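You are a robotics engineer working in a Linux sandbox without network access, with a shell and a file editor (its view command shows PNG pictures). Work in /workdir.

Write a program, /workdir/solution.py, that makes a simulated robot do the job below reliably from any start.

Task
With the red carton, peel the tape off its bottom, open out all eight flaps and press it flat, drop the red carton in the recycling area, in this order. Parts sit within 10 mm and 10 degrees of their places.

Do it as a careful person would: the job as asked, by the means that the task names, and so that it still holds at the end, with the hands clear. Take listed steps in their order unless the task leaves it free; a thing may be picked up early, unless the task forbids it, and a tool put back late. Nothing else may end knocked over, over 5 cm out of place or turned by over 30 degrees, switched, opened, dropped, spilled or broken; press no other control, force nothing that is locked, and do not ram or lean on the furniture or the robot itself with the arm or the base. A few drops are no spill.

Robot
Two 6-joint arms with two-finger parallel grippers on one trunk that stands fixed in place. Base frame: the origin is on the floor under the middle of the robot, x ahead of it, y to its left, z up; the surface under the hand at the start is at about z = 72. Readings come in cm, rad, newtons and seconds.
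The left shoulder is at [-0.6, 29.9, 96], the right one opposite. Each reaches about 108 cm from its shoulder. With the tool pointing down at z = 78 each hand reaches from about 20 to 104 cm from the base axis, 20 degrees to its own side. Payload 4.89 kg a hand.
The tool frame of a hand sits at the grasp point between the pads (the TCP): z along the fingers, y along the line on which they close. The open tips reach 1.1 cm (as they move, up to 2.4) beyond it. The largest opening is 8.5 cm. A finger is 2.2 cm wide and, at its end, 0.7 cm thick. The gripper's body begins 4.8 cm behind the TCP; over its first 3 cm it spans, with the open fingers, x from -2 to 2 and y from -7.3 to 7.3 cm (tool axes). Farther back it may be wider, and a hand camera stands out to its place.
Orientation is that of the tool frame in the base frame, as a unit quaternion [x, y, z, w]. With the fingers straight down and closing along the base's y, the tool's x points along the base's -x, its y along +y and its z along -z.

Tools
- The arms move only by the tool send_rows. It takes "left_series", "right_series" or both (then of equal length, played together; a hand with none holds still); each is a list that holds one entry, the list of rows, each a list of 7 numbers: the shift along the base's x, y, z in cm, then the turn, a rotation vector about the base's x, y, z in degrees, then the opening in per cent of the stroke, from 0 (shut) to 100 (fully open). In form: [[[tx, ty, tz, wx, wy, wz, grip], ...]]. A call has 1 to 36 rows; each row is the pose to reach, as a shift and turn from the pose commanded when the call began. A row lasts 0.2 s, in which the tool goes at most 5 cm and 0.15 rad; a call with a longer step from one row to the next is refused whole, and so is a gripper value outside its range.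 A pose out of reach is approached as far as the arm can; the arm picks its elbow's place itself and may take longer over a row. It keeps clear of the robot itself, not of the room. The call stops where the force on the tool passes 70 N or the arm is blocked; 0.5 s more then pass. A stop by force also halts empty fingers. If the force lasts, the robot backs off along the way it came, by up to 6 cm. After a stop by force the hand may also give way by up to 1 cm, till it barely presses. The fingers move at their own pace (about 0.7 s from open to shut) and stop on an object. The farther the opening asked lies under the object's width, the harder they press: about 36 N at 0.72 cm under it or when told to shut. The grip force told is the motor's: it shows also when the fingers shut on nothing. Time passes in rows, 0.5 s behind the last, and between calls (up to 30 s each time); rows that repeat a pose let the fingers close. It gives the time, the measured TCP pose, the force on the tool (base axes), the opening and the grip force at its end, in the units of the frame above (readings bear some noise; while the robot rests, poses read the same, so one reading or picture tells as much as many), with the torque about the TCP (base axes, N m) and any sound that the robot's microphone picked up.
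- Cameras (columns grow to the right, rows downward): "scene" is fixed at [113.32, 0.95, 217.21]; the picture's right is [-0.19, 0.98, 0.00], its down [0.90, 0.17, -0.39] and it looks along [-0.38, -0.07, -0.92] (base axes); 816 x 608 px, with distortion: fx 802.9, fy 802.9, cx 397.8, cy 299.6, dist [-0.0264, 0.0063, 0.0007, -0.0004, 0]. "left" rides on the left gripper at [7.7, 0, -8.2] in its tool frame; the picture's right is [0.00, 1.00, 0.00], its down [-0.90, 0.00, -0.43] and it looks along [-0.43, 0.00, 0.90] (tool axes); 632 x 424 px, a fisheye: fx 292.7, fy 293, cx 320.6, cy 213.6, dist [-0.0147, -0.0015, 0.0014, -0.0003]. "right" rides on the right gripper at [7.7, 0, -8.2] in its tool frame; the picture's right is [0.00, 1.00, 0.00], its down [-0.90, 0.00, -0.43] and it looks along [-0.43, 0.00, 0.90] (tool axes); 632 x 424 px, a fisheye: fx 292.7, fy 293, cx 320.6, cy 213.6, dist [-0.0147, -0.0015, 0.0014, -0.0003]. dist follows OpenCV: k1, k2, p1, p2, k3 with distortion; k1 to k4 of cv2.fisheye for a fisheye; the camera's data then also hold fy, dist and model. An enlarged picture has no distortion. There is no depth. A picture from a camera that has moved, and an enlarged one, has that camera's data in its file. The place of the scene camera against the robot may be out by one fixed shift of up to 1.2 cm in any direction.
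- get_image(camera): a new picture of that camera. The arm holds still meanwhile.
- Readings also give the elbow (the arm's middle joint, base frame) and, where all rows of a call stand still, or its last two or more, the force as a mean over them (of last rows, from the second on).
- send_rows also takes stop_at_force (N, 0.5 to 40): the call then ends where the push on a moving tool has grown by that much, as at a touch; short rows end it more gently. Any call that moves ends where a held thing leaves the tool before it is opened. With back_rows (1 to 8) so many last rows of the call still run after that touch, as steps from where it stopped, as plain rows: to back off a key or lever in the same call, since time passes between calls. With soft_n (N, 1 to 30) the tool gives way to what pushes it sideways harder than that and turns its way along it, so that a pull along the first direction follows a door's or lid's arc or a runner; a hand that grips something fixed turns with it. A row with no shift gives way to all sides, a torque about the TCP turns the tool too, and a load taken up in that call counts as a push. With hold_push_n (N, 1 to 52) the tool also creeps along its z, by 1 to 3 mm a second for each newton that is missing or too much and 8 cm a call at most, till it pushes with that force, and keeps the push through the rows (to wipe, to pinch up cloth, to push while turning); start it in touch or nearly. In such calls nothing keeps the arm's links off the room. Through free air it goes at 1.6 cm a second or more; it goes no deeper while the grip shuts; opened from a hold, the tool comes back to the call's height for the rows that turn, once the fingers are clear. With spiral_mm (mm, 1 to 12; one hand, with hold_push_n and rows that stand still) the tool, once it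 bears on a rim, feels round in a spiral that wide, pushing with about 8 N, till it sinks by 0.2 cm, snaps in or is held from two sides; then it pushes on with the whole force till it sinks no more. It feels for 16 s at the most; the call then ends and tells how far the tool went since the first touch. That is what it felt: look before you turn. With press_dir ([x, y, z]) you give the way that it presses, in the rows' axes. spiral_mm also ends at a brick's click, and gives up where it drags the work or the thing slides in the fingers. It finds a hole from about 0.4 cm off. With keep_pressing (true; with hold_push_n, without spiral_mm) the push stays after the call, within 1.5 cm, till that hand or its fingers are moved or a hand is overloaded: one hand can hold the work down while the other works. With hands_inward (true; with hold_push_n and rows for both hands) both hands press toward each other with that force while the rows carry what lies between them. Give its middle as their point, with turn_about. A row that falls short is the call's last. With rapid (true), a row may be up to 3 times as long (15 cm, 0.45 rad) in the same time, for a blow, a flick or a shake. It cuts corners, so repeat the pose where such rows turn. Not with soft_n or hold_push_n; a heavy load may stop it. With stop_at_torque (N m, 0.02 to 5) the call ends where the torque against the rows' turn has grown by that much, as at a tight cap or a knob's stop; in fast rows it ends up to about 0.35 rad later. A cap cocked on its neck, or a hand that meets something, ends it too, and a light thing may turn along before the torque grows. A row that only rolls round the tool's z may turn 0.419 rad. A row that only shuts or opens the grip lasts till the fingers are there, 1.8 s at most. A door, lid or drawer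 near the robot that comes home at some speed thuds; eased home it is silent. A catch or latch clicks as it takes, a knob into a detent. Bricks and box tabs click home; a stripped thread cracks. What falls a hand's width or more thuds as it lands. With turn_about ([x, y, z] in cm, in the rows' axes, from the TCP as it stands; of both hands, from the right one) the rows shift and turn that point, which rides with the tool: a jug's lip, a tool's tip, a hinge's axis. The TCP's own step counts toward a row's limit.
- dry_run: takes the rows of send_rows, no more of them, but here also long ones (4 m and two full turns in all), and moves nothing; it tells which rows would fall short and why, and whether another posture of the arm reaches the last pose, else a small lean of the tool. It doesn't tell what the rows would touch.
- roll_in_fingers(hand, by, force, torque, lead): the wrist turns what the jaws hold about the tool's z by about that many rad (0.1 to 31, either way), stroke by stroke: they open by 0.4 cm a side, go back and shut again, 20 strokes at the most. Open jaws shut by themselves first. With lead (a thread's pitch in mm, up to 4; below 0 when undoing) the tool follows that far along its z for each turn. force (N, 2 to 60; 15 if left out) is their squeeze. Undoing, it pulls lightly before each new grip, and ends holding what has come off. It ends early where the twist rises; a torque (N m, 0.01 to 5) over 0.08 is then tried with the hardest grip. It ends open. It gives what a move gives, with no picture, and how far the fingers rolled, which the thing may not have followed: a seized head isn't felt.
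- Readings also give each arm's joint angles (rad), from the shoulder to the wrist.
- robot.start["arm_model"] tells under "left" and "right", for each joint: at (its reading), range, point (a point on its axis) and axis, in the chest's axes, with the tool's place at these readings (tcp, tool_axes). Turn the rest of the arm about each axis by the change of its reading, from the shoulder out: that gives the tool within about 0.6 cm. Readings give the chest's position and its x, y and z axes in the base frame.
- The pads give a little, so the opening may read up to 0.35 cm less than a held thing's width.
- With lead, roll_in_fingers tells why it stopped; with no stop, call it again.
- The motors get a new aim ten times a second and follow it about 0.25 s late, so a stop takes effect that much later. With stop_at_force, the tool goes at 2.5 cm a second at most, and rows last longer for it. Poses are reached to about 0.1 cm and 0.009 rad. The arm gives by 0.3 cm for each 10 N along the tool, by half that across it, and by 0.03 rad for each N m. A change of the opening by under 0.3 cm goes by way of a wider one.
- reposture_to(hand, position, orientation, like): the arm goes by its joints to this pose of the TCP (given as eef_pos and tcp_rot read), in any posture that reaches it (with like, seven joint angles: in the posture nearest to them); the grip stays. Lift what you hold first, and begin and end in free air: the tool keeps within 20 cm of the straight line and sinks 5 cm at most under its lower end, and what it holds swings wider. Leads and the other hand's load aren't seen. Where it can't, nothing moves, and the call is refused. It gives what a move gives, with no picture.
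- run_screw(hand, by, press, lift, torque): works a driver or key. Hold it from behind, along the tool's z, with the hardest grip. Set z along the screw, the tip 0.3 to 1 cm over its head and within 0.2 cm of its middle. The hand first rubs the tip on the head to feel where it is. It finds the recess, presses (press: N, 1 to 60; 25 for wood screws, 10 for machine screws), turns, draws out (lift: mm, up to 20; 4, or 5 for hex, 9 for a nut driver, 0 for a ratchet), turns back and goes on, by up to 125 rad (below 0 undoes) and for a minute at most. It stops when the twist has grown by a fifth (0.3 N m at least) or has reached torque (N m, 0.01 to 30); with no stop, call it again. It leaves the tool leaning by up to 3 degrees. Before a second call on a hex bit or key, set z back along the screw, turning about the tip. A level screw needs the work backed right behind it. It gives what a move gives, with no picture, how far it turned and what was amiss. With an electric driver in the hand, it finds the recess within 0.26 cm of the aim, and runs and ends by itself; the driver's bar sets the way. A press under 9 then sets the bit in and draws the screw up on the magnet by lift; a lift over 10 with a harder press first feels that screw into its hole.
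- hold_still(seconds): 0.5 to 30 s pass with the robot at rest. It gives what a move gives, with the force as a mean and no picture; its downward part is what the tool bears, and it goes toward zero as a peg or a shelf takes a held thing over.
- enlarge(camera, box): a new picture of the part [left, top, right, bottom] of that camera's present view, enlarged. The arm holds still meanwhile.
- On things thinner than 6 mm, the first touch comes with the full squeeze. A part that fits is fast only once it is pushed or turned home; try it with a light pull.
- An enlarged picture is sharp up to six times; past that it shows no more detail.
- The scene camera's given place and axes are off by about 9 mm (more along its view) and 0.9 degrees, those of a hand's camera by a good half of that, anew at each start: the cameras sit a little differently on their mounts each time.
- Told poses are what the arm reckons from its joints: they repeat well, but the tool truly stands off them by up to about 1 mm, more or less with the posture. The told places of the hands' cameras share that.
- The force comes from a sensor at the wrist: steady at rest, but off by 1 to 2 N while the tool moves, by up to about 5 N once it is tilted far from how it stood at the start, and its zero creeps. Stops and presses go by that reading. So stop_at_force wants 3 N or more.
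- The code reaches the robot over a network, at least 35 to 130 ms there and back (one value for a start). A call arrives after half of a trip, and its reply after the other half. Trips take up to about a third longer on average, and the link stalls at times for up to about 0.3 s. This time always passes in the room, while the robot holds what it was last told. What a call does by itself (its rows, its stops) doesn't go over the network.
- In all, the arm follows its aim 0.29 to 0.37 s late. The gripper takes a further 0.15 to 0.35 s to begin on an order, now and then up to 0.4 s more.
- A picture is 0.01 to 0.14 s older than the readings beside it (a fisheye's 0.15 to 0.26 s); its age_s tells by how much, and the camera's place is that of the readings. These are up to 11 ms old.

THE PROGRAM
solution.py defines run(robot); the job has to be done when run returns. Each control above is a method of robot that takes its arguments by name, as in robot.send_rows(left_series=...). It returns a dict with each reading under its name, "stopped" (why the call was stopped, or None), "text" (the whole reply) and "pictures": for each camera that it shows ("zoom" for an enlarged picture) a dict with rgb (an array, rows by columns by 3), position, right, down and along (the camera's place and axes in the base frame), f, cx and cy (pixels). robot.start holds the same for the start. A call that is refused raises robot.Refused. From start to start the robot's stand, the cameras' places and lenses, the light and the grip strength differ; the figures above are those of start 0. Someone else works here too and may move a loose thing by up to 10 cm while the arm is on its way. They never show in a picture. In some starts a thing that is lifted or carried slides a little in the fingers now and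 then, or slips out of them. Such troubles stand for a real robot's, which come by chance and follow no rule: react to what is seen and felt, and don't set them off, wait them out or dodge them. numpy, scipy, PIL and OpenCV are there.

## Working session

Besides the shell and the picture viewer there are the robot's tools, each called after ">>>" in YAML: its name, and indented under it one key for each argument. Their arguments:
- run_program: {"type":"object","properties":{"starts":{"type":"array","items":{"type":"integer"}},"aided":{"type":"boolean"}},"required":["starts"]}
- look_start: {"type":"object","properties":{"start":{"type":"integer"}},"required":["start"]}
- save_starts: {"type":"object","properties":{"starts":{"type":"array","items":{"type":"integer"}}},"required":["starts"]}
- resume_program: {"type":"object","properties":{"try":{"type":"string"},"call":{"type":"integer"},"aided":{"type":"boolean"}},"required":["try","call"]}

Start 0 reads:
time: 0.0
left_eef_pos: [47.26, 4.2, 117.58]
left_tcp_rot: [0.0, 1.0, 0.0, 0.0]
left_contact_force: [0.0, 0.0, 0.0]
left_moment: [0.0, 0.0, 0.0]
left_gripper_width: 8.53
left_grip_force: 0.0
left_joint angles: [0.499, 0.124, 0.0, 1.354, 1.478, 1.571, 0.501]
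left_elbow: [10.29, 38.9, 138.19]
right_eef_pos: [57.13, -47.13, 113.49]
right_tcp_rot: [0.0, 1.0, 0.0, 0.0]
right_contact_force: [0.0, 0.0, 0.0]
right_moment: [0.0, 0.0, 0.0]
right_gripper_width: 8.53
right_grip_force: 0.0
right_joint angles: [-0.363, 0.01, 0.0, 1.581, 1.59, 1.571, -0.363]
right_elbow: [6.71, -41.5, 138.5]
chest position: [-0.01, 0.01, 95.99]
chest axes: [[1.0, 0.0, 0.0], [0.0, 1.0, 0.0], [0.0, 0.0, 1.0]]
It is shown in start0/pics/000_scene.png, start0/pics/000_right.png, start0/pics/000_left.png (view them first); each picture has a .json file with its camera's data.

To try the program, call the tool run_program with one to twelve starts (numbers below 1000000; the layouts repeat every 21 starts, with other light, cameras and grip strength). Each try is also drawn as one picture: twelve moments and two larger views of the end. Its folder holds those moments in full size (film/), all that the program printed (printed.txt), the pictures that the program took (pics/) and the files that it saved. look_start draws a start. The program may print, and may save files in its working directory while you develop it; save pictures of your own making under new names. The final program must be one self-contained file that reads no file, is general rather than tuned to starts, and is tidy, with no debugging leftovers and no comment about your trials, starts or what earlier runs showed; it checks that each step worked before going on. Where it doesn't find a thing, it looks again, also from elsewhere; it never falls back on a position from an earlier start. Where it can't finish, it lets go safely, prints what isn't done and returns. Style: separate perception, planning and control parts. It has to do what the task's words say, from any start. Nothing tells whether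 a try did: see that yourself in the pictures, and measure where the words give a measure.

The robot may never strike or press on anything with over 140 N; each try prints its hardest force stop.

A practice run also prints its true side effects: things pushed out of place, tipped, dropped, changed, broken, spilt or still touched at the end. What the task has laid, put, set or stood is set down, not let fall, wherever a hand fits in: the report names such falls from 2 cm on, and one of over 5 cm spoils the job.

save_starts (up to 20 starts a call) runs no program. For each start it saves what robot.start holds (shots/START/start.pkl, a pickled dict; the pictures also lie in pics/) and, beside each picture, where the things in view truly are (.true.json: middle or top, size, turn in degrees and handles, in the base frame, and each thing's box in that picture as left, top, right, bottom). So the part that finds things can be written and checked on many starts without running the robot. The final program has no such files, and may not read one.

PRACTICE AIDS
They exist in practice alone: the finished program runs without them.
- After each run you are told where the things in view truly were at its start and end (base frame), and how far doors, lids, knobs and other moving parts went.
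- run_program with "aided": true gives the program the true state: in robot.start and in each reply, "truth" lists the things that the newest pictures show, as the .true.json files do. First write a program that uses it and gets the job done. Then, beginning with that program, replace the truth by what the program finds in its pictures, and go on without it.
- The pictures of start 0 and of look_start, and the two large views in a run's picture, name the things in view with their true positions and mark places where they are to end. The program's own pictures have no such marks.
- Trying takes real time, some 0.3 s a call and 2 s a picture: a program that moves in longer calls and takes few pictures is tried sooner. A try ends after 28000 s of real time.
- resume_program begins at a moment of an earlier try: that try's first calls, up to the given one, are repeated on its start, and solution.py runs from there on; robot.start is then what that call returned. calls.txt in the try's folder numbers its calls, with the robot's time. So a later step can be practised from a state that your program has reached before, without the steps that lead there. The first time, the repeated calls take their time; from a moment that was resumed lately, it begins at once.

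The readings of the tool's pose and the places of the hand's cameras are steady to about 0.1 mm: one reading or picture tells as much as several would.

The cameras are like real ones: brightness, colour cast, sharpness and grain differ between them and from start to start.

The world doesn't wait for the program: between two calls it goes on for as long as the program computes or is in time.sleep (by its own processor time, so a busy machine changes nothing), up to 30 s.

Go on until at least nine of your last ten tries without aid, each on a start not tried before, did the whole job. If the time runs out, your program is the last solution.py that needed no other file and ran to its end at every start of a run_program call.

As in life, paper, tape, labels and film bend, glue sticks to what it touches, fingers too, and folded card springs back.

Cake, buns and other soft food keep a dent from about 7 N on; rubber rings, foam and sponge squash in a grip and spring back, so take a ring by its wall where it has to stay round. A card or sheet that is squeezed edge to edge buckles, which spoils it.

```bash
cd /workdir; ls -laR . | head -50; cat start0/pics/*.json; nproc; free -g; python3 -V
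```

```text
.:
total 16
drwxr-xr-x  4 agent agent 4096 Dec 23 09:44 .
drwxr-xr-x 22 root  root  4096 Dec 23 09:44 ..
drwxr-xr-x  2 agent agent 4096 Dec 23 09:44 pics
drwxr-xr-x  3 agent agent 4096 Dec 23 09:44 start0

./pics:
total 8
drwxr-xr-x 2 agent agent 4096 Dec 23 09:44 .
drwxr-xr-x 4 agent agent 4096 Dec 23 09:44 ..

./start0:
total 12
drwxr-xr-x 3 agent agent 4096 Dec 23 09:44 .
drwxr-xr-x 4 agent agent 4096 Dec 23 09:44 ..
drwxr-xr-x 2 agent agent 4096 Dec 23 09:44 pics

./start0/pics:
total 1272
drwxr-xr-x 2 agent agent   4096 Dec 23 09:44 .
drwxr-xr-x 3 agent agent   4096 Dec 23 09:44 ..
-rw-r--r-- 1 agent agent    272 Jan  1  1970 000_left.json
-rw-r--r-- 1 agent agent 332322 Jan  1  1970 000_left.png
-rw-r--r-- 1 agent agent    273 Jan  1  1970 000_right.json
-rw-r--r-- 1 agent agent 333372 Jan  1  1970 000_right.png
-rw-r--r-- 1 agent agent    273 Jan  1  1970 000_scene.json
-rw-r--r-- 1 agent agent 608157 Jan  1  1970 000_scene.png
{"position": [39.53, 4.15, 125.83], "right": [0.0014, 1.0, -0.0007], "down": [0.9026, -0.0009, 0.4306], "along": [0.4306, -0.0013, -0.9026], "f": 292.7, "cx": 320.6, "cy": 213.6, "fy": 293.0, "dist": [-0.0147, -0.0015, 0.0014, -0.0003], "model": "fisheye", "age_s": 0.175}{"position": [49.61, -47.21, 121.66], "right": [0.0016, 1.0, 0.0001], "down": [0.9029, -0.0016, 0.4298], "along": [0.4298, -0.0005, -0.9029], "f": 292.7, "cx": 320.6, "cy": 213.6, "fy": 293.0, "dist": [-0.0147, -0.0015, 0.0014, -0.0003], "model": "fisheye", "age_s": 0.213}{"position": [113.32, 0.95, 217.21], "right": [-0.1865, 0.9825, 0.0], "down": [0.9049, 0.1717, -0.3895], "along": [-0.3827, -0.0726, -0.921], "f": 802.9, "cx": 397.8, "cy": 299.6, "fy": 802.9, "dist": [-0.0264, 0.0063, 0.0007, -0.0004, 0], "model": "radial", "age_s": 0.06}2
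               total        used        free      shared  buff/cache   available
Mem:               3           0           3           0           0           3
Swap:              0           0           0
Python 3.13.15
```

View /workdir/start0/pics/000_scene.png

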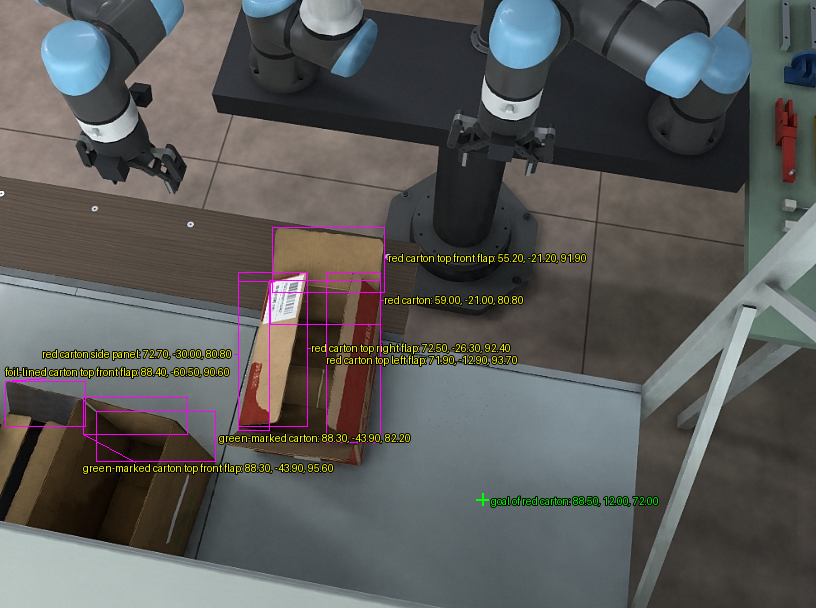

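View /workdir/start0/pics/000_left.png

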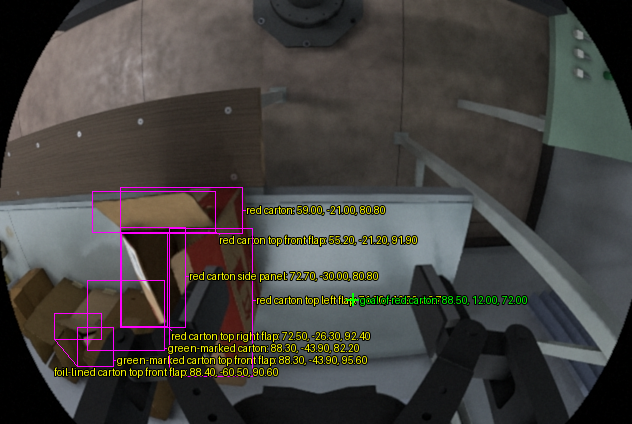

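View /workdir/start0/pics/000_right.png

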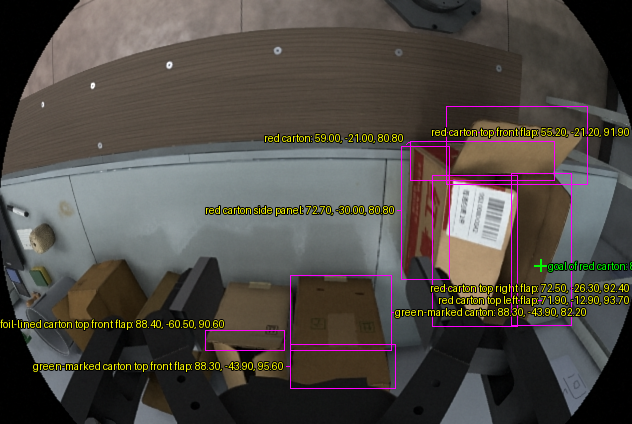

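>>> save_starts:
  starts: [0,1,2,3,4,5,6,7,8,9,10,11,12,13,14,15,16,17,18,19]

```text
shots/0: start.pkl, pics/000_scene.true.json, pics/000_right.true.json, pics/000_left.true.json
shots/1: start.pkl, pics/000_scene.true.json, pics/000_right.true.json, pics/000_left.true.json
shots/2: start.pkl, pics/000_scene.true.json, pics/000_right.true.json, pics/000_left.true.json
shots/3: start.pkl, pics/000_scene.true.json, pics/000_right.true.json, pics/000_left.true.json
shots/4: start.pkl, pics/000_scene.true.json, pics/000_right.true.json, pics/000_left.true.json
shots/5: start.pkl, pics/000_scene.true.json, pics/000_right.true.json, pics/000_left.true.json
shots/6: start.pkl, pics/000_scene.true.json, pics/000_right.true.json, pics/000_left.true.json
shots/7: start.pkl, pics/000_scene.true.json, pics/000_right.true.json, pics/000_left.true.json
shots/8: start.pkl, pics/000_scene.true.json, pics/000_right.true.json, pics/000_left.true.json
shots/9: start.pkl, pics/000_scene.true.json, pics/000_right.true.json, pics/000_left.true.json
shots/10: start.pkl, pics/000_scene.true.json, pics/000_right.true.json, pics/000_left.true.json
shots/11: start.pkl, pics/000_scene.true.json, pics/000_right.true.json, pics/000_left.true.json
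shots/12: start.pkl, pics/000_scene.true.json, pics/000_right.true.json, pics/000_left.true.json
shots/13: start.pkl, pics/000_scene.true.json, pics/000_right.true.json, pics/000_left.true.json
shots/14: start.pkl, pics/000_scene.true.json, pics/000_right.true.json, pics/000_left.true.json
shots/15: start.pkl, pics/000_scene.true.json, pics/000_right.true.json, pics/000_left.true.json
shots/16: start.pkl, pics/000_scene.true.json, pics/000_right.true.json, pics/000_left.true.json
shots/17: start.pkl, pics/000_scene.true.json, pics/000_right.true.json, pics/000_left.true.json
shots/18: start.pkl, pics/000_scene.true.json, pics/000_right.true.json, pics/000_left.true.json
shots/19: start.pkl, pics/000_scene.true.json, pics/000_right.true.json, pics/000_left.true.json
```

>>> look_start:
  start: 1

```text
time: 0.0
left_eef_pos: [51.3, 22.55, 112.65]
left_tcp_rot: [0.0, 1.0, 0.0, 0.0]
left_contact_force: [0.0, 0.0, 0.0]
left_moment: [0.0, 0.0, 0.0]
left_gripper_width: 8.51
left_grip_force: 0.1
left_joint angles: [0.129, -0.04, 0.0, 1.653, 1.611, 1.571, 0.129]
left_elbow: [4.2, 41.5, 138.51]
right_eef_pos: [51.21, -22.74, 116.71]
right_tcp_rot: [0.0, 1.0, 0.0, 0.0]
right_contact_force: [0.0, 0.0, 0.0]
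right_moment: [0.0, 0.0, 0.0]
right_gripper_width: 8.51
right_grip_force: 0.1
right_joint angles: [0.126, -0.044, 0.0, 1.552, 1.508, 1.571, 0.127]
right_elbow: [4.11, -41.5, 138.49]
chest position: [0.0, 0.0, 96.0]
chest axes: [[1.0, -0.0002, 0.0], [0.0002, 1.0, 0.0], [0.0, 0.0, 1.0]]
pictures: runs/002_start1/pics/000_scene.png, runs/002_start1/pics/000_right.png, runs/002_start1/pics/000_left.png
```

>>> save_starts:
  starts: [20,21,22,23,24,25,26,27,28,29,30,31,32,33,34,35,36,37,38,39]

```text
shots/20: start.pkl, pics/000_scene.true.json, pics/000_right.true.json, pics/000_left.true.json
shots/21: start.pkl, pics/000_scene.true.json, pics/000_right.true.json, pics/000_left.true.json
shots/22: start.pkl, pics/000_scene.true.json, pics/000_right.true.json, pics/000_left.true.json
shots/23: start.pkl, pics/000_scene.true.json, pics/000_right.true.json, pics/000_left.true.json
shots/24: start.pkl, pics/000_scene.true.json, pics/000_right.true.json, pics/000_left.true.json
shots/25: start.pkl, pics/000_scene.true.json, pics/000_right.true.json, pics/000_left.true.json
shots/26: start.pkl, pics/000_scene.true.json, pics/000_right.true.json, pics/000_left.true.json
shots/27: start.pkl, pics/000_scene.true.json, pics/000_right.true.json, pics/000_left.true.json
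shots/28: start.pkl, pics/000_scene.true.json, pics/000_right.true.json, pics/000_left.true.json
shots/29: start.pkl, pics/000_scene.true.json, pics/000_right.true.json, pics/000_left.true.json
shots/30: start.pkl, pics/000_scene.true.json, pics/000_right.true.json, pics/000_left.true.json
shots/31: start.pkl, pics/000_scene.true.json, pics/000_right.true.json, pics/000_left.true.json
shots/32: start.pkl, pics/000_scene.true.json, pics/000_right.true.json, pics/000_left.true.json
shots/33: start.pkl, pics/000_scene.true.json, pics/000_right.true.json, pics/000_left.true.json
shots/34: start.pkl, pics/000_scene.true.json, pics/000_right.true.json, pics/000_left.true.json
shots/35: start.pkl, pics/000_scene.true.json, pics/000_right.true.json, pics/000_left.true.json
shots/36: start.pkl, pics/000_scene.true.json, pics/000_right.true.json, pics/000_left.true.json
shots/37: start.pkl, pics/000_scene.true.json, pics/000_right.true.json, pics/000_left.true.json
shots/38: start.pkl, pics/000_scene.true.json, pics/000_right.true.json, pics/000_left.true.json
shots/39: start.pkl, pics/000_scene.true.json, pics/000_right.true.json, pics/000_left.true.json
```

```bash
cd /workdir; ls shots/0 shots/0/pics; cat shots/0/pics/000_scene.true.json; echo; cat shots/0/pics/000_right.true.json; echo; python3 -c "
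import pickle
s=pickle.load(open('shots/0/start.pkl','rb'))
for k,v in s.items():
    if k=='pictures':
        for c,p in v.items(): print(c,{a:(b if a!='rgb' else b.shape) for a,b in p.items()})
    else: print(k,':',v)
"; pip list 2>/dev/null
```

```text
shots/0:
pics
start.pkl

shots/0/pics:
000_left.json
000_left.png
000_left.true.json
000_right.json
000_right.png
000_right.true.json
000_scene.json
000_scene.png
000_scene.true.json
{"time_s": 0.0, "things": [{"name": "red carton", "centre": [59.0, -21.0, 80.8], "size": [19.0, 0.3, 16.5], "yaw": -87.0, "tilt": 0, "foot_top_z": [72.5, 89.1], "box": [270, 280, 380, 324]}, {"name": "recycling area", "top": [88.5, 12.0, 72.0], "size": [52.0, 50.0], "yaw": -90.0}, {"name": "red carton top right flap", "centre": [72.5, -26.3, 92.4], "handles": [[72.4, -23.5, 94.7]], "moves": "turns", "axis": [-1.0, -0.05, 0.0], "pivot": [72.7, -30.0, 89.4], "now": 51.2, "shut_open": [90.0, 0.0], "box": [238, 272, 307, 426]}, {"name": "red carton top front flap", "centre": [55.2, -21.2, 91.9], "handles": [[52.3, -21.3, 94.1]], "moves": "turns", "axis": [-0.05, 1.0, 0.0], "pivot": [59.0, -21.0, 89.1], "now": -53.3, "shut_open": [90.0, 0.0], "box": [272, 227, 384, 292]}, {"name": "green-marked carton top front flap", "centre": [88.3, -43.9, 95.6], "handles": [[88.2, -43.9, 98.3]], "moves": "turns", "axis": [0.06, 1.0, 0.0], "pivot": [88.3, -43.9, 91.8], "now": -1.0, "shut_open": [90.0, 0.0], "box": [83, 397, 187, 434]}, {"name": "red carton top left flap", "centre": [71.9, -12.9, 93.7], "handles": [[71.9, -14.6, 96.8]], "moves": "turns", "axis": [1.0, 0.05, 0.0], "pivot": [71.8, -10.7, 89.4], "now": 27.4, "shut_open": [90.0, 0.0], "box": [326, 272, 380, 442]}, {"name": "red carton side panel", "centre": [72.7, -30.0, 80.8], "handles": [[72.7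, -30.0, 87.4]], "moves": "turns", "axis": [0.0, 0.0, 1.0], "pivot": [59.6, -30.5, 80.7], "now": -0.0, "shut_open": [0.0, 88.0], "box": [238, 281, 269, 430]}, {"name": "foil-lined carton top front flap", "centre": [88.4, -60.5, 90.6], "handles": [[87.0, -60.4, 92.4]], "moves": "turns", "axis": [0.06, 1.0, 0.0], "pivot": [90.4, -60.6, 87.7], "now": -35.0, "shut_open": [90.0, 0.0], "box": [5, 381, 85, 426]}, {"name": "green-marked carton", "centre": [88.3, -43.9, 82.2], "size": [15.3, 0.3, 19.2], "yaw": -93.0, "tilt": 0, "foot_top_z": [72.5, 91.8], "box": [96, 411, 215, 461]}]}
{"time_s": 0.0, "things": [{"name": "red carton", "centre": [59.0, -21.0, 80.8], "size": [19.0, 0.3, 16.5], "yaw": -87.0, "tilt": 0, "foot_top_z": [72.5, 89.1], "box": [410, 141, 554, 180]}, {"name": "recycling area", "top": [88.5, 12.0, 72.0], "size": [52.0, 50.0], "yaw": -90.0}, {"name": "red carton top right flap", "centre": [72.5, -26.3, 92.4], "handles": [[72.4, -23.5, 94.7]], "moves": "turns", "axis": [-1.0, -0.05, 0.0], "pivot": [72.7, -30.0, 89.4], "now": 51.2, "shut_open": [90.0, 0.0], "box": [432, 175, 517, 326]}, {"name": "red carton top front flap", "centre": [55.2, -21.2, 91.9], "handles": [[52.3, -21.3, 94.1]], "moves": "turns", "axis": [-0.05, 1.0, 0.0], "pivot": [59.0, -21.0, 89.1], "now": -53.3, "shut_open": [90.0, 0.0], "box": [446, 106, 587, 184]}, {"name": "green-marked carton top front flap", "centre": [88.3, -43.9, 95.6], "handles": [[88.2, -43.9, 98.3]], "moves": "turns", "axis": [0.06, 1.0, 0.0], "pivot": [88.3, -43.9, 91.8], "now": -1.0, "shut_open": [90.0, 0.0], "box": [290, 344, 395, 388]}, {"name": "red carton top left flap", "centre": [71.9, -12.9, 93.7], "handles": [[71.9, -14.6, 96.8]], "moves": "turns", "axis": [1.0, 0.05, 0.0], "pivot": [71.8, -10.7, 89.4], "now": 27.4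, "shut_open": [90.0, 0.0], "box": [511, 173, 571, 325]}, {"name": "red carton side panel", "centre": [72.7, -30.0, 80.8], "handles": [[72.7, -30.0, 87.4]], "moves": "turns", "axis": [0.0, 0.0, 1.0], "pivot": [59.6, -30.5, 80.7], "now": -0.0, "shut_open": [0.0, 88.0], "box": [401, 146, 449, 279]}, {"name": "foil-lined carton top front flap", "centre": [88.4, -60.5, 90.6], "handles": [[87.0, -60.4, 92.4]], "moves": "turns", "axis": [0.06, 1.0, 0.0], "pivot": [90.4, -60.6, 87.7], "now": -35.0, "shut_open": [90.0, 0.0], "box": [205, 330, 284, 350]}, {"name": "green-marked carton", "centre": [88.3, -43.9, 82.2], "size": [15.3, 0.3, 19.2], "yaw": -93.0, "tilt": 0, "foot_top_z": [72.5, 91.8], "box": [290, 275, 391, 350]}]}
stopped : None
text : time: 0.0
left_eef_pos: [47.26, 4.2, 117.58]
left_tcp_rot: [0.0, 1.0, 0.0, 0.0]
left_contact_force: [0.0, 0.0, 0.0]
left_moment: [0.0, 0.0, 0.0]
left_gripper_width: 8.53
left_grip_force: 0.0
left_joint angles: [0.499, 0.124, 0.0, 1.354, 1.478, 1.571, 0.501]
left_elbow: [10.29, 38.9, 138.19]
right_eef_pos: [57.13, -47.13, 113.49]
right_tcp_rot: [0.0, 1.0, 0.0, 0.0]
right_contact_force: [0.0, 0.0, 0.0]
right_moment: [0.0, 0.0, 0.0]
right_gripper_width: 8.53
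right_grip_force: 0.0
right_joint angles: [-0.363, 0.01, 0.0, 1.581, 1.59, 1.571, -0.363]
right_elbow: [6.71, -41.5, 138.5]
chest position: [-0.01, 0.01, 95.99]
chest axes: [[1.0, 0.0, 0.0], [0.0, 1.0, 0.0], [0.0, 0.0, 1.0]]
time : 0.0
left_eef_pos : [47.26, 4.2, 117.58]
left_tcp_rot : [0.0, 1.0, 0.0, 0.0]
left_contact_force : [0.0, 0.0, 0.0]
left_moment : [0.0, 0.0, 0.0]
left_gripper_width : 8.53
left_grip_force : 0.0
left_joint angles : [0.499, 0.124, 0.0, 1.354, 1.478, 1.571, 0.501]
left_elbow : [10.29, 38.9, 138.19]
right_eef_pos : [57.13, -47.13, 113.49]
right_tcp_rot : [0.0, 1.0, 0.0, 0.0]
right_contact_force : [0.0, 0.0, 0.0]
right_moment : [0.0, 0.0, 0.0]
right_gripper_width : 8.53
right_grip_force : 0.0
right_joint angles : [-0.363, 0.01, 0.0, 1.581, 1.59, 1.571, -0.363]
right_elbow : [6.71, -41.5, 138.5]
chest position : [-0.01, 0.01, 95.99]
chest axes : [[1.0, 0.0, 0.0], [0.0, 1.0, 0.0], [0.0, 0.0, 1.0]]
scene {'position': array([113.32,   0.95, 217.21]), 'right': array([-0.1865,  0.9825,  0.    ]), 'down': array([ 0.9049,  0.1717, -0.3895]), 'along': array([-0.3827, -0.0726, -0.921 ]), 'f': 802.9, 'cx': 397.8, 'cy': 299.6, 'fy': 802.9, 'dist': array([-0.0264,  0.0063,  0.0007, -0.0004,  0.    ]), 'model': 'radial', 'age_s': 0.06, 'rgb': (608, 816, 3)}
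right {'position': array([ 49.61, -47.21, 121.66]), 'right': array([1.6e-03, 1.0e+00, 1.0e-04]), 'down': array([ 0.9029, -0.0016,  0.4298]), 'along': array([ 4.298e-01, -5.000e-04, -9.029e-01]), 'f': 292.7, 'cx': 320.6, 'cy': 213.6, 'fy': 293.0, 'dist': array([-0.0147, -0.0015,  0.0014, -0.0003]), 'model': 'fisheye', 'age_s': 0.213, 'rgb': (424, 632, 3)}
left {'position': array([ 39.53,   4.15, 125.83]), 'right': array([ 1.4e-03,  1.0e+00, -7.0e-04]), 'down': array([ 9.026e-01, -9.000e-04,  4.306e-01]), 'along': array([ 0.4306, -0.0013, -0.9026]), 'f': 292.7, 'cx': 320.6, 'cy': 213.6, 'fy': 293.0, 'dist': array([-0.0147, -0.0015,  0.0014, -0.0003]), 'model': 'fisheye', 'age_s': 0.175, 'rgb': (424, 632, 3)}
arm_model : {'left': {'at': [0.49969, 0.12444, 0.0, 1.3542, 1.47882, 1.57045, 0.50004], 'range': [[-2.96706, 2.96706], [-1.65806, 1.95477], [0.0, 0.0], [0.03491, 2.86234], [-1.15192, 4.76475], [-2.96706, 2.96706], [-3.05433, 3.05433]], 'point': [[6.0, 42.0, 0.0], [-0.61, 29.89, 0.0], [-0.61, 29.89, 0.0], [10.29, 38.86, 42.17], [44.55, 20.15, 45.78], [38.47, 9.01, 45.78], [47.25, 4.21, 35.78]], 'axis': [[0.0, 0.0, -1.0], [0.4792, 0.8777, 0.0], [0.0, 0.0, 0.0], [0.4792, 0.8777, 0.0], [-0.4792, -0.8777, 0.0], [0.8777, -0.4792, 0.0002], [-0.0001, 0.0003, 1.0]], 'slides': [False, False, False, False, False, False, False], 'tcp': [47.25, 4.21, 21.58], 'tool_axes': [[-1.0, -0.0003, -0.0001], [-0.0003, 1.0, -0.0003], [0.0001, -0.0003, -1.0]]}, 'right': {'at': [-0.36338, 0.01047, 0.0, 1.58057, 1.58999, 1.57062, -0.36373], 'range': [[-2.96706, 2.96706], [-1.65806, 1.95477], [0.0, 0.0], [0.03491, 2.86234], [-1.15192, 4.76475], [-2.96706, 2.96706], [-3.05433, 3.05433]], 'point': [[6.0, -42.0, 0.0], [10.91, -29.1, 0.0], [10.91, -29.1, 0.0], [6.66, -41.5, 42.5], [43.3, -55.44, 41.71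], [47.81, -43.57, 41.71], [57.15, -47.11, 31.7]], 'axis': [[0.0, 0.0, 1.0], [0.3555, 0.9347, 0.0], [0.0, 0.0, 0.0], [0.3555, 0.9347, 0.0], [-0.3555, -0.9347, 0.0], [-0.9347, 0.3555, 0.0009], [-0.0008, 0.0005, -1.0]], 'slides': [False, False, False, False, False, False, False], 'tcp': [57.14, -47.11, 17.5], 'tool_axes': [[-1.0, -0.0003, 0.0008], [-0.0003, 1.0, 0.0005], [-0.0008, 0.0005, -1.0]]}}
```

View /workdir/runs/002_start1/pics/000_scene.png

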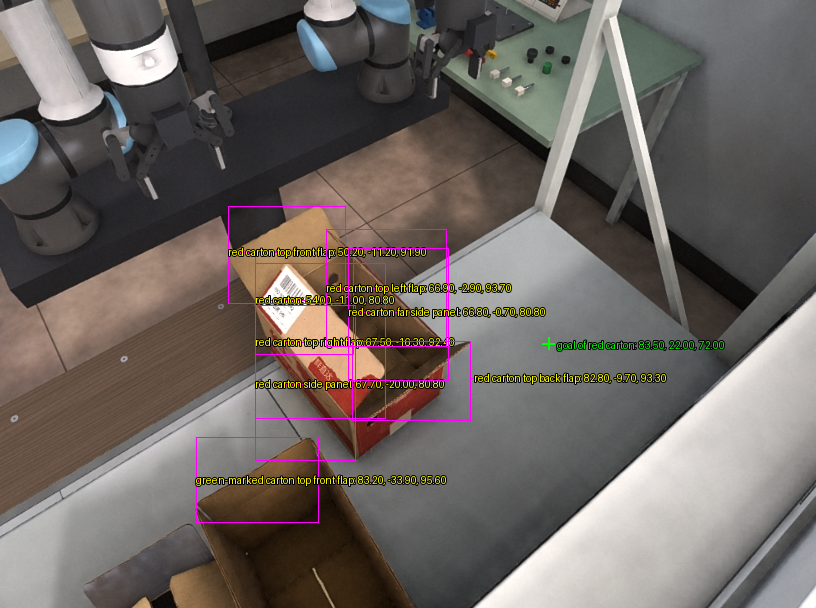

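```bash
cd /workdir; cat > dump.py <<'E'
import json,pickle,glob,numpy as np
for s in range(40):
    T={}
    for c in ['scene','left','right']:
        for t in json.load(open(f'shots/{s}/pics/000_{c}.true.json'))['things']:
            T[t['name']]=t
    st=pickle.load(open(f'shots/{s}/start.pkl','rb'))
    r=T.get('red carton',{}); a=T.get('recycling area',{}); g=T.get('green-marked carton',{})
    print(s,'red',r.get('centre'),r.get('yaw'),r.get('size'),'area',a.get('top'),a.get('yaw'),'green',g.get('centre'),g.get('yaw'),'cam',st['pictures']['scene']['position'],round(st['pictures']['scene']['f']), 'L',st['left_eef_pos'],'R',st['right_eef_pos'])
names=set()
for s in range(40):
    for c in ['scene','left','right']:
        for t in json.load(open(f'shots/{s}/pics/000_{c}.true.json'))['things']:
            if t['name'] not in names:
                names.add(t['name']); print(s,t)
E
python3 dump.py
```

```text
0 red [59.0, -21.0, 80.8] -87.0 [19.0, 0.3, 16.5] area [88.5, 12.0, 72.0] -90.0 green [88.3, -43.9, 82.2] -93.0 cam [113.32   0.95 217.21] 803 L [47.26, 4.2, 117.58] R [57.13, -47.13, 113.49]
1 red [54.0, -11.0, 80.8] -87.0 [19.0, 0.3, 16.5] area [83.5, 22.0, 72.0] -90.0 green None None cam [110.03 -33.58 163.83] 552 L [51.3, 22.55, 112.65] R [51.21, -22.74, 116.71]
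2 red [64.0, -21.0, 80.8] -87.0 [19.0, 0.3, 16.5] area [93.5, 12.0, 72.0] -90.0 green None None cam [113.73  -6.4  183.91] 541 L [47.15, 5.14, 115.99] R [56.33, -45.26, 117.44]
3 red [59.0, -21.0, 80.8] -87.0 [19.0, 0.3, 16.5] area [88.5, 12.0, 72.0] -90.0 green None None cam [ 98.91  -5.12 219.22] 708 L [47.21, 4.33, 112.25] R [49.18, -37.7, 108.17]
4 red [54.0, -11.0, 80.8] -87.0 [19.0, 0.3, 16.5] area [83.5, 22.0, 72.0] -90.0 green None None cam [ 76.87   2.1  187.9 ] 540 L [46.25, 10.73, 116.6] R [50.1, -32.36, 118.94]
5 red [64.0, -21.0, 80.8] -87.0 [19.0, 0.3, 16.5] area [93.5, 12.0, 72.0] -90.0 green [93.3, -44.0, 82.2] -94.0 cam [117.81   4.88 215.95] 803 L [54.6, 12.85, 108.38] R [62.04, -44.33, 114.48]
6 red [59.0, -21.0, 80.8] -87.0 [19.0, 0.3, 16.5] area [88.5, 12.0, 72.0] -90.0 green [88.3, -43.9, 82.2] -93.0 cam [ 85.31  -4.35 186.23] 544 L [46.85, 7.12, 112.55] R [57.39, -35.97, 110.31]
7 red [54.0, -11.0, 80.8] -87.0 [19.0, 0.3, 16.5] area [83.5, 22.0, 72.0] -90.0 green [83.3, -34.0, 82.2] -94.0 cam [109.95 -32.55 165.5 ] 565 L [54.33, 13.78, 114.06] R [59.98, -30.93, 115.16]
8 red [64.0, -21.0, 80.8] -87.0 [19.0, 0.3, 16.5] area [93.5, 12.0, 72.0] -90.0 green None None cam [102.07  -6.34 184.28] 514 L [54.41, 13.37, 114.79] R [53.33, -32.4, 109.95]
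9 red [59.0, -21.0, 80.8] -87.0 [19.0, 0.3, 16.5] area [88.5, 12.0, 72.0] -90.0 green None None cam [ 82.46  -7.55 186.89] 516 L [46.71, 8.33, 114.77] R [48.29, -28.49, 117.98]
10 red [54.0, -11.0, 80.8] -87.0 [19.0, 0.3, 16.5] area [83.5, 22.0, 72.0] -90.0 green [83.3, -34.0, 82.2] -94.0 cam [111.28 -31.97 166.62] 692 L [53.0, 18.19, 117.02] R [57.8, -34.02, 108.07]
11 red [64.0, -21.0, 80.8] -87.0 [19.0, 0.3, 16.5] area [93.5, 12.0, 72.0] -90.0 green None None cam [113.88  -1.19 180.96] 528 L [47.03, 6.54, 115.77] R [50.69, -30.95, 111.41]
12 red [59.0, -21.0, 80.8] -87.0 [19.0, 0.3, 16.5] area [88.5, 12.0, 72.0] -90.0 green [88.3, -43.9, 82.2] -93.0 cam [ 28.01 -39.31 168.18] 639 L [46.0, 11.63, 116.74] R [55.21, -46.97, 111.98]
13 red [54.0, -11.0, 80.8] -87.0 [19.0, 0.3, 16.5] area [83.5, 22.0, 72.0] -90.0 green None None cam [103.54  12.83 218.3 ] 719 L [53.42, 16.93, 113.26] R [52.05, -20.82, 112.54]
14 red [64.0, -21.0, 80.8] -87.0 [19.0, 0.3, 16.5] area [93.5, 12.0, 72.0] -90.0 green [93.3, -43.9, 82.2] -93.0 cam [100.35  -5.03 184.63] 531 L [53.89, 15.67, 110.34] R [62.12, -44.06, 114.61]
15 red [64.0, -21.0, 80.8] -87.0 [19.0, 0.3, 16.5] area [93.5, 12.0, 72.0] -90.0 green None None cam [ 80.91  -9.81 186.98] 596 L [55.41, 8.67, 110.15] R [53.43, -30.78, 110.63]
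16 red [64.0, -21.0, 80.8] -87.0 [19.0, 0.3, 16.5] area [93.5, 12.0, 72.0] -90.0 green None None cam [ 18.99 -33.39 155.11] 639 L [55.09, 10.34, 108.25] R [56.34, -32.1, 109.71]
17 red [64.0, -21.0, 80.8] -87.0 [19.0, 0.3, 16.5] area [93.5, 12.0, 72.0] -90.0 green None None cam [ 30.12 -38.18 167.9 ] 630 L [45.86, 12.34, 117.78] R [55.55, -46.27, 112.17]
18 red [64.0, -21.0, 80.8] -87.0 [19.0, 0.3, 16.5] area [93.5, 12.0, 72.0] -90.0 green None None cam [113.09 -40.38 169.28] 500 L [46.82, 7.07, 117.51] R [48.47, -28.09, 112.73]
19 red [64.0, -21.0, 80.8] -87.0 [19.0, 0.3, 16.5] area [93.5, 12.0, 72.0] -90.0 green [93.3, -43.9, 82.2] -93.0 cam [ 91.28  -5.55 185.77] 531 L [54.97, 10.93, 113.08] R [62.72, -42.74, 111.17]
20 red [64.0, -21.0, 80.8] -87.0 [19.0, 0.3, 16.5] area [93.5, 12.0, 72.0] -90.0 green None None cam [ 28.6  -32.35 164.19] 594 L [53.9, 15.4, 113.16] R [60.98, -36.59, 113.07]
21 red [59.0, -21.0, 80.8] -87.0 [19.0, 0.3, 16.5] area [88.5, 12.0, 72.0] -90.0 green None None cam [ 82.73 -10.91 186.39] 554 L [46.49, 9.37, 118.22] R [51.02, -30.24, 118.64]
22 red [54.0, -11.0, 80.8] -87.0 [19.0, 0.3, 16.5] area [83.5, 22.0, 72.0] -90.0 green [83.3, -34.0, 82.2] -94.0 cam [ 87.23   8.58 185.48] 530 L [54.02, 14.98, 113.81] R [60.96, -25.23, 109.09]
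23 red [64.0, -21.0, 80.8] -87.0 [19.0, 0.3, 16.5] area [93.5, 12.0, 72.0] -90.0 green [93.3, -44.0, 82.2] -94.0 cam [ 84.65  -8.34 186.16] 532 L [54.89, 11.32, 110.16] R [58.62, -39.02, 109.69]
24 red [59.0, -21.0, 80.8] -87.0 [19.0, 0.3, 16.5] area [88.5, 12.0, 72.0] -90.0 green None None cam [ 69.32 -10.3  186.18] 594 L [46.3, 10.23, 117.67] R [49.0, -36.85, 110.63]
25 red [54.0, -11.0, 80.8] -87.0 [19.0, 0.3, 16.5] area [83.5, 22.0, 72.0] -90.0 green None None cam [ 95.65   7.46 183.9 ] 520 L [51.29, 22.62, 116.77] R [51.97, -21.05, 115.6]
26 red [64.0, -21.0, 80.8] -87.0 [19.0, 0.3, 16.5] area [93.5, 12.0, 72.0] -90.0 green None None cam [112.28 -10.18 185.75] 550 L [46.51, 9.25, 116.78] R [48.34, -40.78, 115.36]
27 red [59.0, -21.0, 80.8] -87.0 [19.0, 0.3, 16.5] area [88.5, 12.0, 72.0] -90.0 green None None cam [ 12.82 -34.33 153.15] 652 L [54.41, 13.58, 111.9] R [51.67, -31.34, 112.23]
28 red [54.0, -11.0, 80.8] -87.0 [19.0, 0.3, 16.5] area [83.5, 22.0, 72.0] -90.0 green [83.3, -34.0, 82.2] -94.0 cam [105.73  11.65 217.07] 712 L [55.3, 22.41, 116.03] R [59.13, -24.1, 114.47]
29 red [64.0, -21.0, 80.8] -87.0 [19.0, 0.3, 16.5] area [93.5, 12.0, 72.0] -90.0 green None None cam [ 33.7  -39.49 167.91] 625 L [55.2, 10.09, 113.19] R [51.67, -40.93, 112.01]
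30 red [59.0, -21.0, 80.8] -87.0 [19.0, 0.3, 16.5] area [88.5, 12.0, 72.0] -90.0 green None None cam [ 99.41  -2.47 220.15] 712 L [46.1, 11.04, 118.02] R [46.49, -31.32, 114.99]
31 red [54.0, -11.0, 80.8] -87.0 [19.0, 0.3, 16.5] area [83.5, 22.0, 72.0] -90.0 green [83.3, -34.0, 82.2] -94.0 cam [ 90.58   7.98 184.07] 529 L [53.51, 16.66, 110.55] R [61.28, -29.8, 113.3]
32 red [64.0, -21.0, 80.8] -87.0 [19.0, 0.3, 16.5] area [93.5, 12.0, 72.0] -90.0 green [93.3, -44.0, 82.2] -94.0 cam [ 89.56  -8.22 186.07] 531 L [54.48, 13.08, 109.99] R [64.38, -35.72, 112.55]
33 red [59.0, -21.0, 80.8] -87.0 [19.0, 0.3, 16.5] area [88.5, 12.0, 72.0] -90.0 green None None cam [ 14.15 -44.17 152.98] 668 L [46.66, 8.63, 116.54] R [49.53, -40.49, 116.6]
34 red [54.0, -11.0, 80.8] -87.0 [19.0, 0.3, 16.5] area [83.5, 22.0, 72.0] -90.0 green None None cam [ 60.92   1.75 187.28] 586 L [54.09, 14.6, 113.21] R [52.51, -33.54, 118.35]
35 red [64.0, -21.0, 80.8] -87.0 [19.0, 0.3, 16.5] area [93.5, 12.0, 72.0] -90.0 green None None cam [ 88.52 -10.65 185.91] 554 L [53.76, 15.97, 108.83] R [60.25, -35.66, 111.73]
36 red [64.0, -21.0, 80.8] -87.0 [19.0, 0.3, 16.5] area [93.5, 12.0, 72.0] -90.0 green None None cam [ 69.71 -13.61 185.38] 574 L [54.01, 15.07, 114.9] R [59.57, -36.98, 115.6]
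37 red [64.0, -21.0, 80.8] -87.0 [19.0, 0.3, 16.5] area [93.5, 12.0, 72.0] -90.0 green None None cam [ 70.06  -5.77 188.53] 615 L [55.31, 8.68, 111.58] R [50.16, -32.89, 118.18]
38 red [64.0, -21.0, 80.8] -87.0 [19.0, 0.3, 16.5] area [93.5, 12.0, 72.0] -90.0 green None None cam [100.85  -5.79 188.27] 539 L [54.2, 14.36, 110.65] R [51.51, -40.37, 117.29]
39 red [64.0, -21.0, 80.8] -87.0 [19.0, 0.3, 16.5] area [93.5, 12.0, 72.0] -90.0 green None None cam [ 83.12 -18.53 188.99] 639 L [55.03, 10.62, 111.38] R [47.34, -39.02, 111.74]
0 {'name': 'red carton', 'centre': [59.0, -21.0, 80.8], 'size': [19.0, 0.3, 16.5], 'yaw': -87.0, 'tilt': 0, 'foot_top_z': [72.5, 89.1], 'box': [270, 280, 380, 324]}
0 {'name': 'recycling area', 'top': [88.5, 12.0, 72.0], 'size': [52.0, 50.0], 'yaw': -90.0}
0 {'name': 'red carton top right flap', 'centre': [72.5, -26.3, 92.4], 'handles': [[72.4, -23.5, 94.7]], 'moves': 'turns', 'axis': [-1.0, -0.05, 0.0], 'pivot': [72.7, -30.0, 89.4], 'now': 51.2, 'shut_open': [90.0, 0.0], 'box': [238, 272, 307, 426]}
0 {'name': 'red carton top front flap', 'centre': [55.2, -21.2, 91.9], 'handles': [[52.3, -21.3, 94.1]], 'moves': 'turns', 'axis': [-0.05, 1.0, 0.0], 'pivot': [59.0, -21.0, 89.1], 'now': -53.3, 'shut_open': [90.0, 0.0], 'box': [272, 227, 384, 292]}
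0 {'name': 'green-marked carton top front flap', 'centre': [88.3, -43.9, 95.6], 'handles': [[88.2, -43.9, 98.3]], 'moves': 'turns', 'axis': [0.06, 1.0, 0.0], 'pivot': [88.3, -43.9, 91.8], 'now': -1.0, 'shut_open': [90.0, 0.0], 'box': [83, 397, 187, 434]}
0 {'name': 'red carton top left flap', 'centre': [71.9, -12.9, 93.7], 'handles': [[71.9, -14.6, 96.8]], 'moves': 'turns', 'axis': [1.0, 0.05, 0.0], 'pivot': [71.8, -10.7, 89.4], 'now': 27.4, 'shut_open': [90.0, 0.0], 'box': [326, 272, 380, 442]}
0 {'name': 'red carton side panel', 'centre': [72.7, -30.0, 80.8], 'handles': [[72.7, -30.0, 87.4]], 'moves': 'turns', 'axis': [0.0, 0.0, 1.0], 'pivot': [59.6, -30.5, 80.7], 'now': -0.0, 'shut_open': [0.0, 88.0], 'box': [238, 281, 269, 430]}
0 {'name': 'foil-lined carton top front flap', 'centre': [88.4, -60.5, 90.6], 'handles': [[87.0, -60.4, 92.4]], 'moves': 'turns', 'axis': [0.06, 1.0, 0.0], 'pivot': [90.4, -60.6, 87.7], 'now': -35.0, 'shut_open': [90.0, 0.0], 'box': [5, 381, 85, 426]}
0 {'name': 'green-marked carton', 'centre': [88.3, -43.9, 82.2], 'size': [15.3, 0.3, 19.2], 'yaw': -93.0, 'tilt': 0, 'foot_top_z': [72.5, 91.8], 'box': [96, 411, 215, 461]}
1 {'name': 'red carton top back flap', 'centre': [82.8, -9.7, 93.3], 'handles': [[84.5, -9.6, 96.4]], 'moves': 'turns', 'axis': [0.05, -1.0, 0.0], 'pivot': [80.5, -9.8, 89.1], 'now': -28.7, 'shut_open': [90.0, 0.0], 'box': [352, 341, 470, 420]}
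1 {'name': 'red carton far side panel', 'centre': [66.8, -0.7, 80.8], 'moves': 'turns', 'axis': [0.0, 0.0, 1.0], 'pivot': [53.7, -1.5, 80.7], 'now': 0.0, 'shut_open': [0.0, 88.0], 'box': [348, 248, 448, 380]}
3 {'name': 'red carton bottom front flap', 'centre': [63.8, -20.8, 72.5], 'handles': [[67.3, -20.6, 72.5]], 'moves': 'turns', 'axis': [0.05, -1.0, 0.0], 'pivot': [59.0, -21.0, 72.5], 'now': 89.9, 'shut_open': [90.0, 0.0], 'box': [308, 258, 348, 302]}
3 {'name': 'red carton bottom right flap', 'centre': [72.5, -25.2, 72.2], 'handles': [[72.3, -21.7, 72.2]], 'moves': 'turns', 'axis': [1.0, 0.05, 0.0], 'pivot': [72.7, -30.0, 72.2], 'now': 90.2, 'shut_open': [90.0, 0.0], 'box': [309, 301, 332, 336]}
6 {'name': 'red carton end panel', 'centre': [85.5, -19.7, 80.7], 'moves': 'turns', 'axis': [0.0, 0.0, 1.0], 'pivot': [85.8, -29.2, 80.7], 'now': 0.0, 'shut_open': [0.0, 88.0], 'box': [262, 391, 377, 395]}
6 {'name': 'red carton tape length', 'centre': [72.2, -20.4, 72.0], 'moves': 'turns', 'axis': [0.05, -1.0, 0.0], 'pivot': [74.2, -20.3, 72.0], 'now': 0.4, 'shut_open': [0.0, 165.0], 'box': [328, 321, 330, 338]}
7 {'name': 'green-marked carton top left flap', 'centre': [96.3, -27.1, 96.0], 'handles': [[96.2, -27.3, 98.6]], 'moves': 'turns', 'axis': [1.0, -0.06, 0.0], 'pivot': [96.3, -26.9, 92.1], 'now': 3.0, 'shut_open': [90.0, 0.0], 'box': [326, 437, 432, 616]}
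7 {'name': 'green-marked carton top right flap', 'centre': [95.3, -42.4, 96.0], 'handles': [[95.3, -42.4, 98.6]], 'moves': 'turns', 'axis': [-1.0, 0.06, 0.0], 'pivot': [95.3, -42.5, 92.1], 'now': 1.0, 'shut_open': [90.0, 0.0], 'box': [206, 506, 265, 616]}
10 {'name': 'foil-lined carton', 'centre': [85.4, -50.6, 80.1], 'size': [13.9, 0.3, 15.2], 'yaw': -93.0, 'tilt': 0, 'foot_top_z': [72.5, 87.7]}
```

```bash
cd /workdir; mkdir -p v; python3 -c "
from PIL import Image
for k in range(2):
    M=Image.new('RGB',(544*4,405*3))
    for i in range(12):
        s=k*12+i
        M.paste(Image.open(f'shots/{s}/pics/000_scene.png').resize((544,405),Image.LANCZOS),(544*(i%4),405*(i//4)))
    M.save(f'v/m{k}.jpg',quality=90)
"
```

```text
(no output)
```

View /workdir/v/m0.jpg

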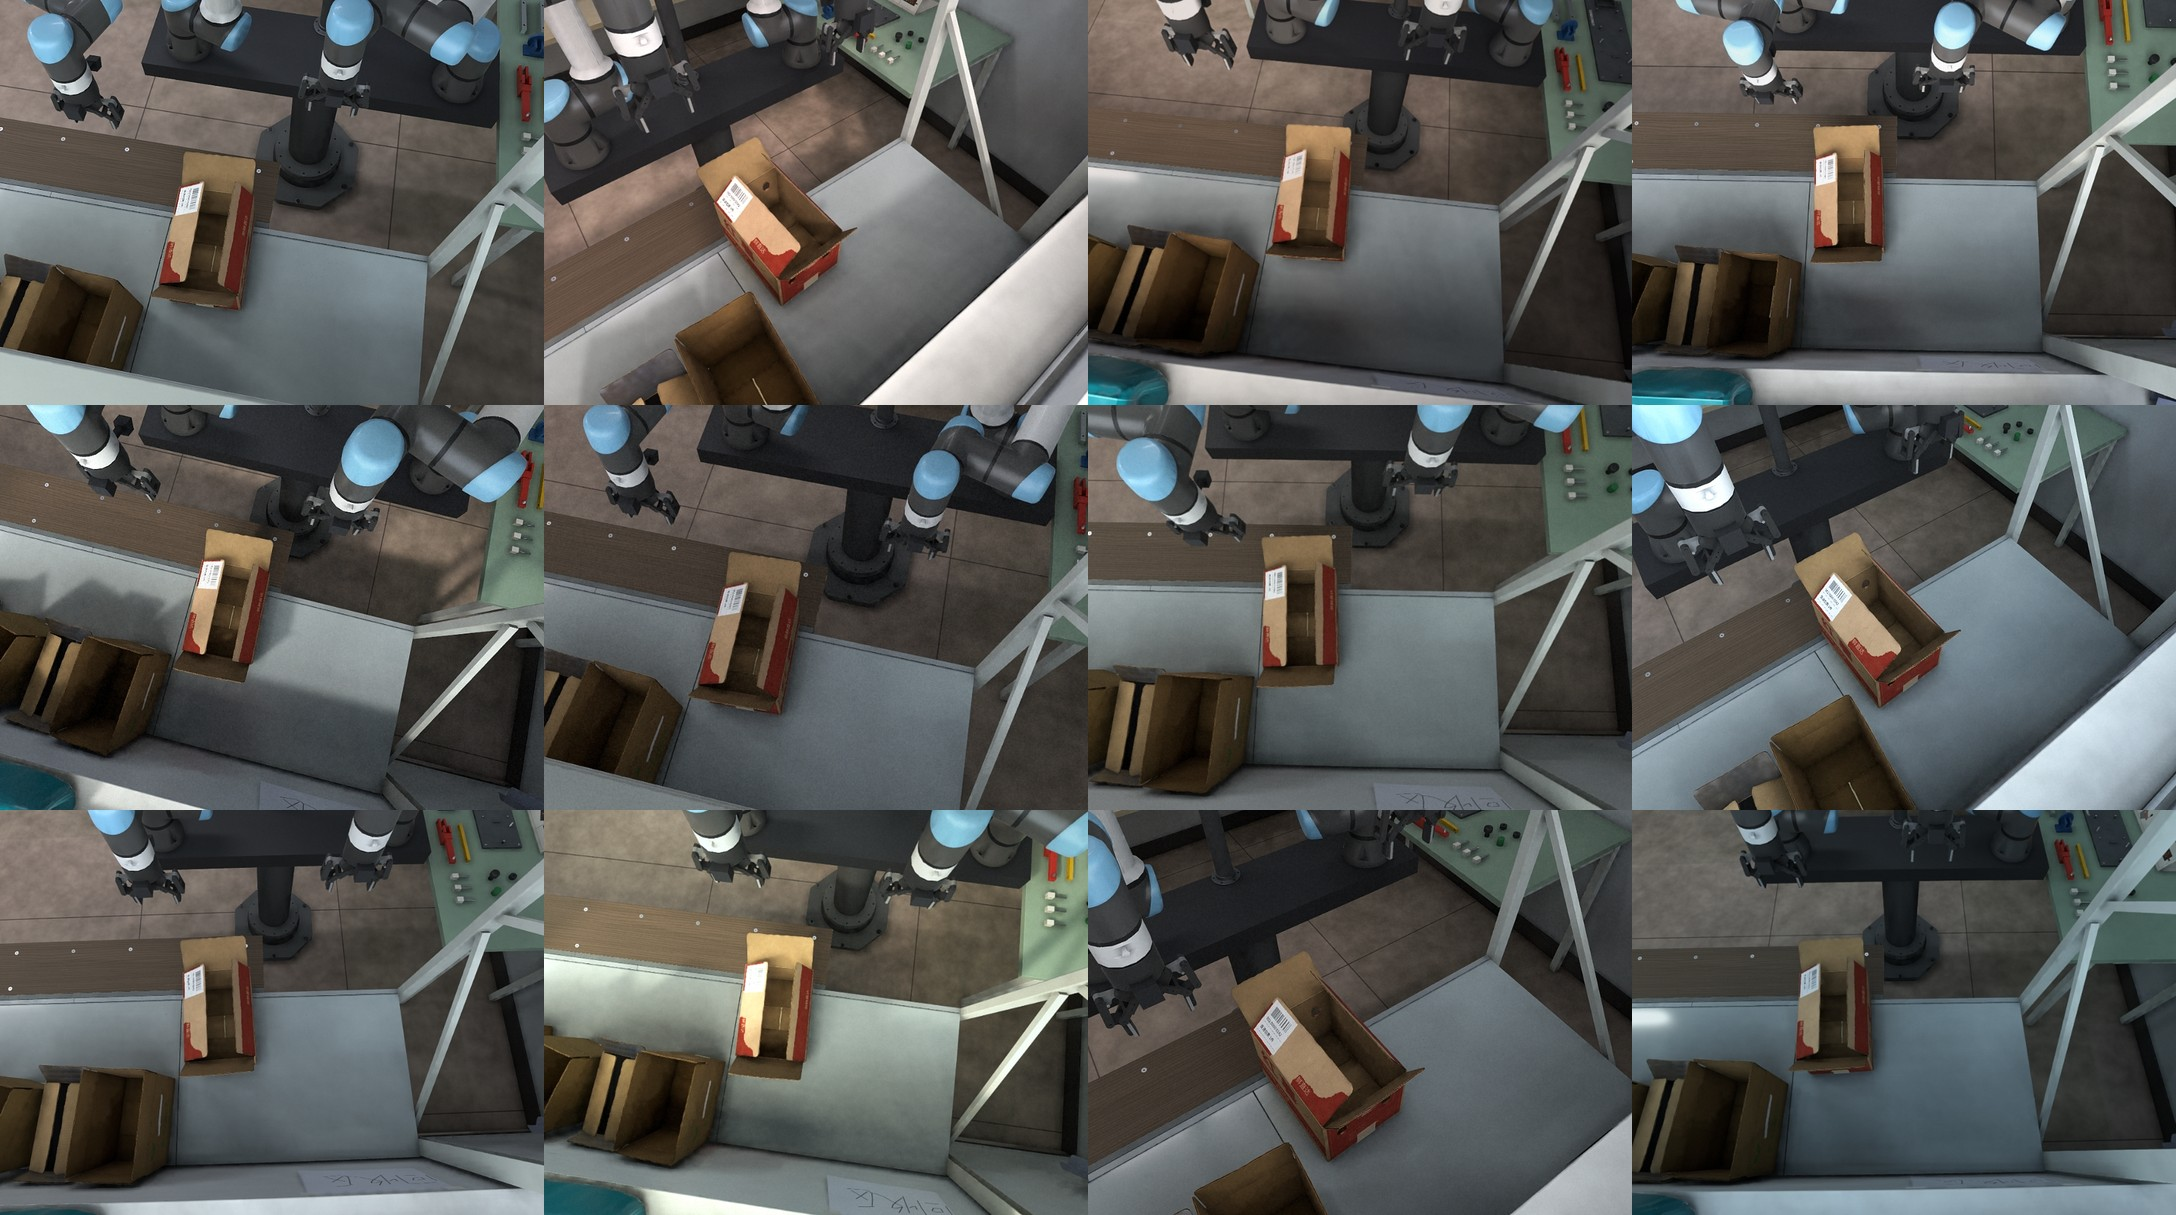

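```bash
cd /workdir; python3 -c "
from PIL import Image
M=Image.new('RGB',(816*2,608*2))
for i,s in enumerate([12,16,27,20]):
    M.paste(Image.open(f'shots/{s}/pics/000_scene.png'),(816*(i%2),608*(i//2)))
M.save(f'v/m.jpg',quality=92)
"
```

```text
(no output)
```

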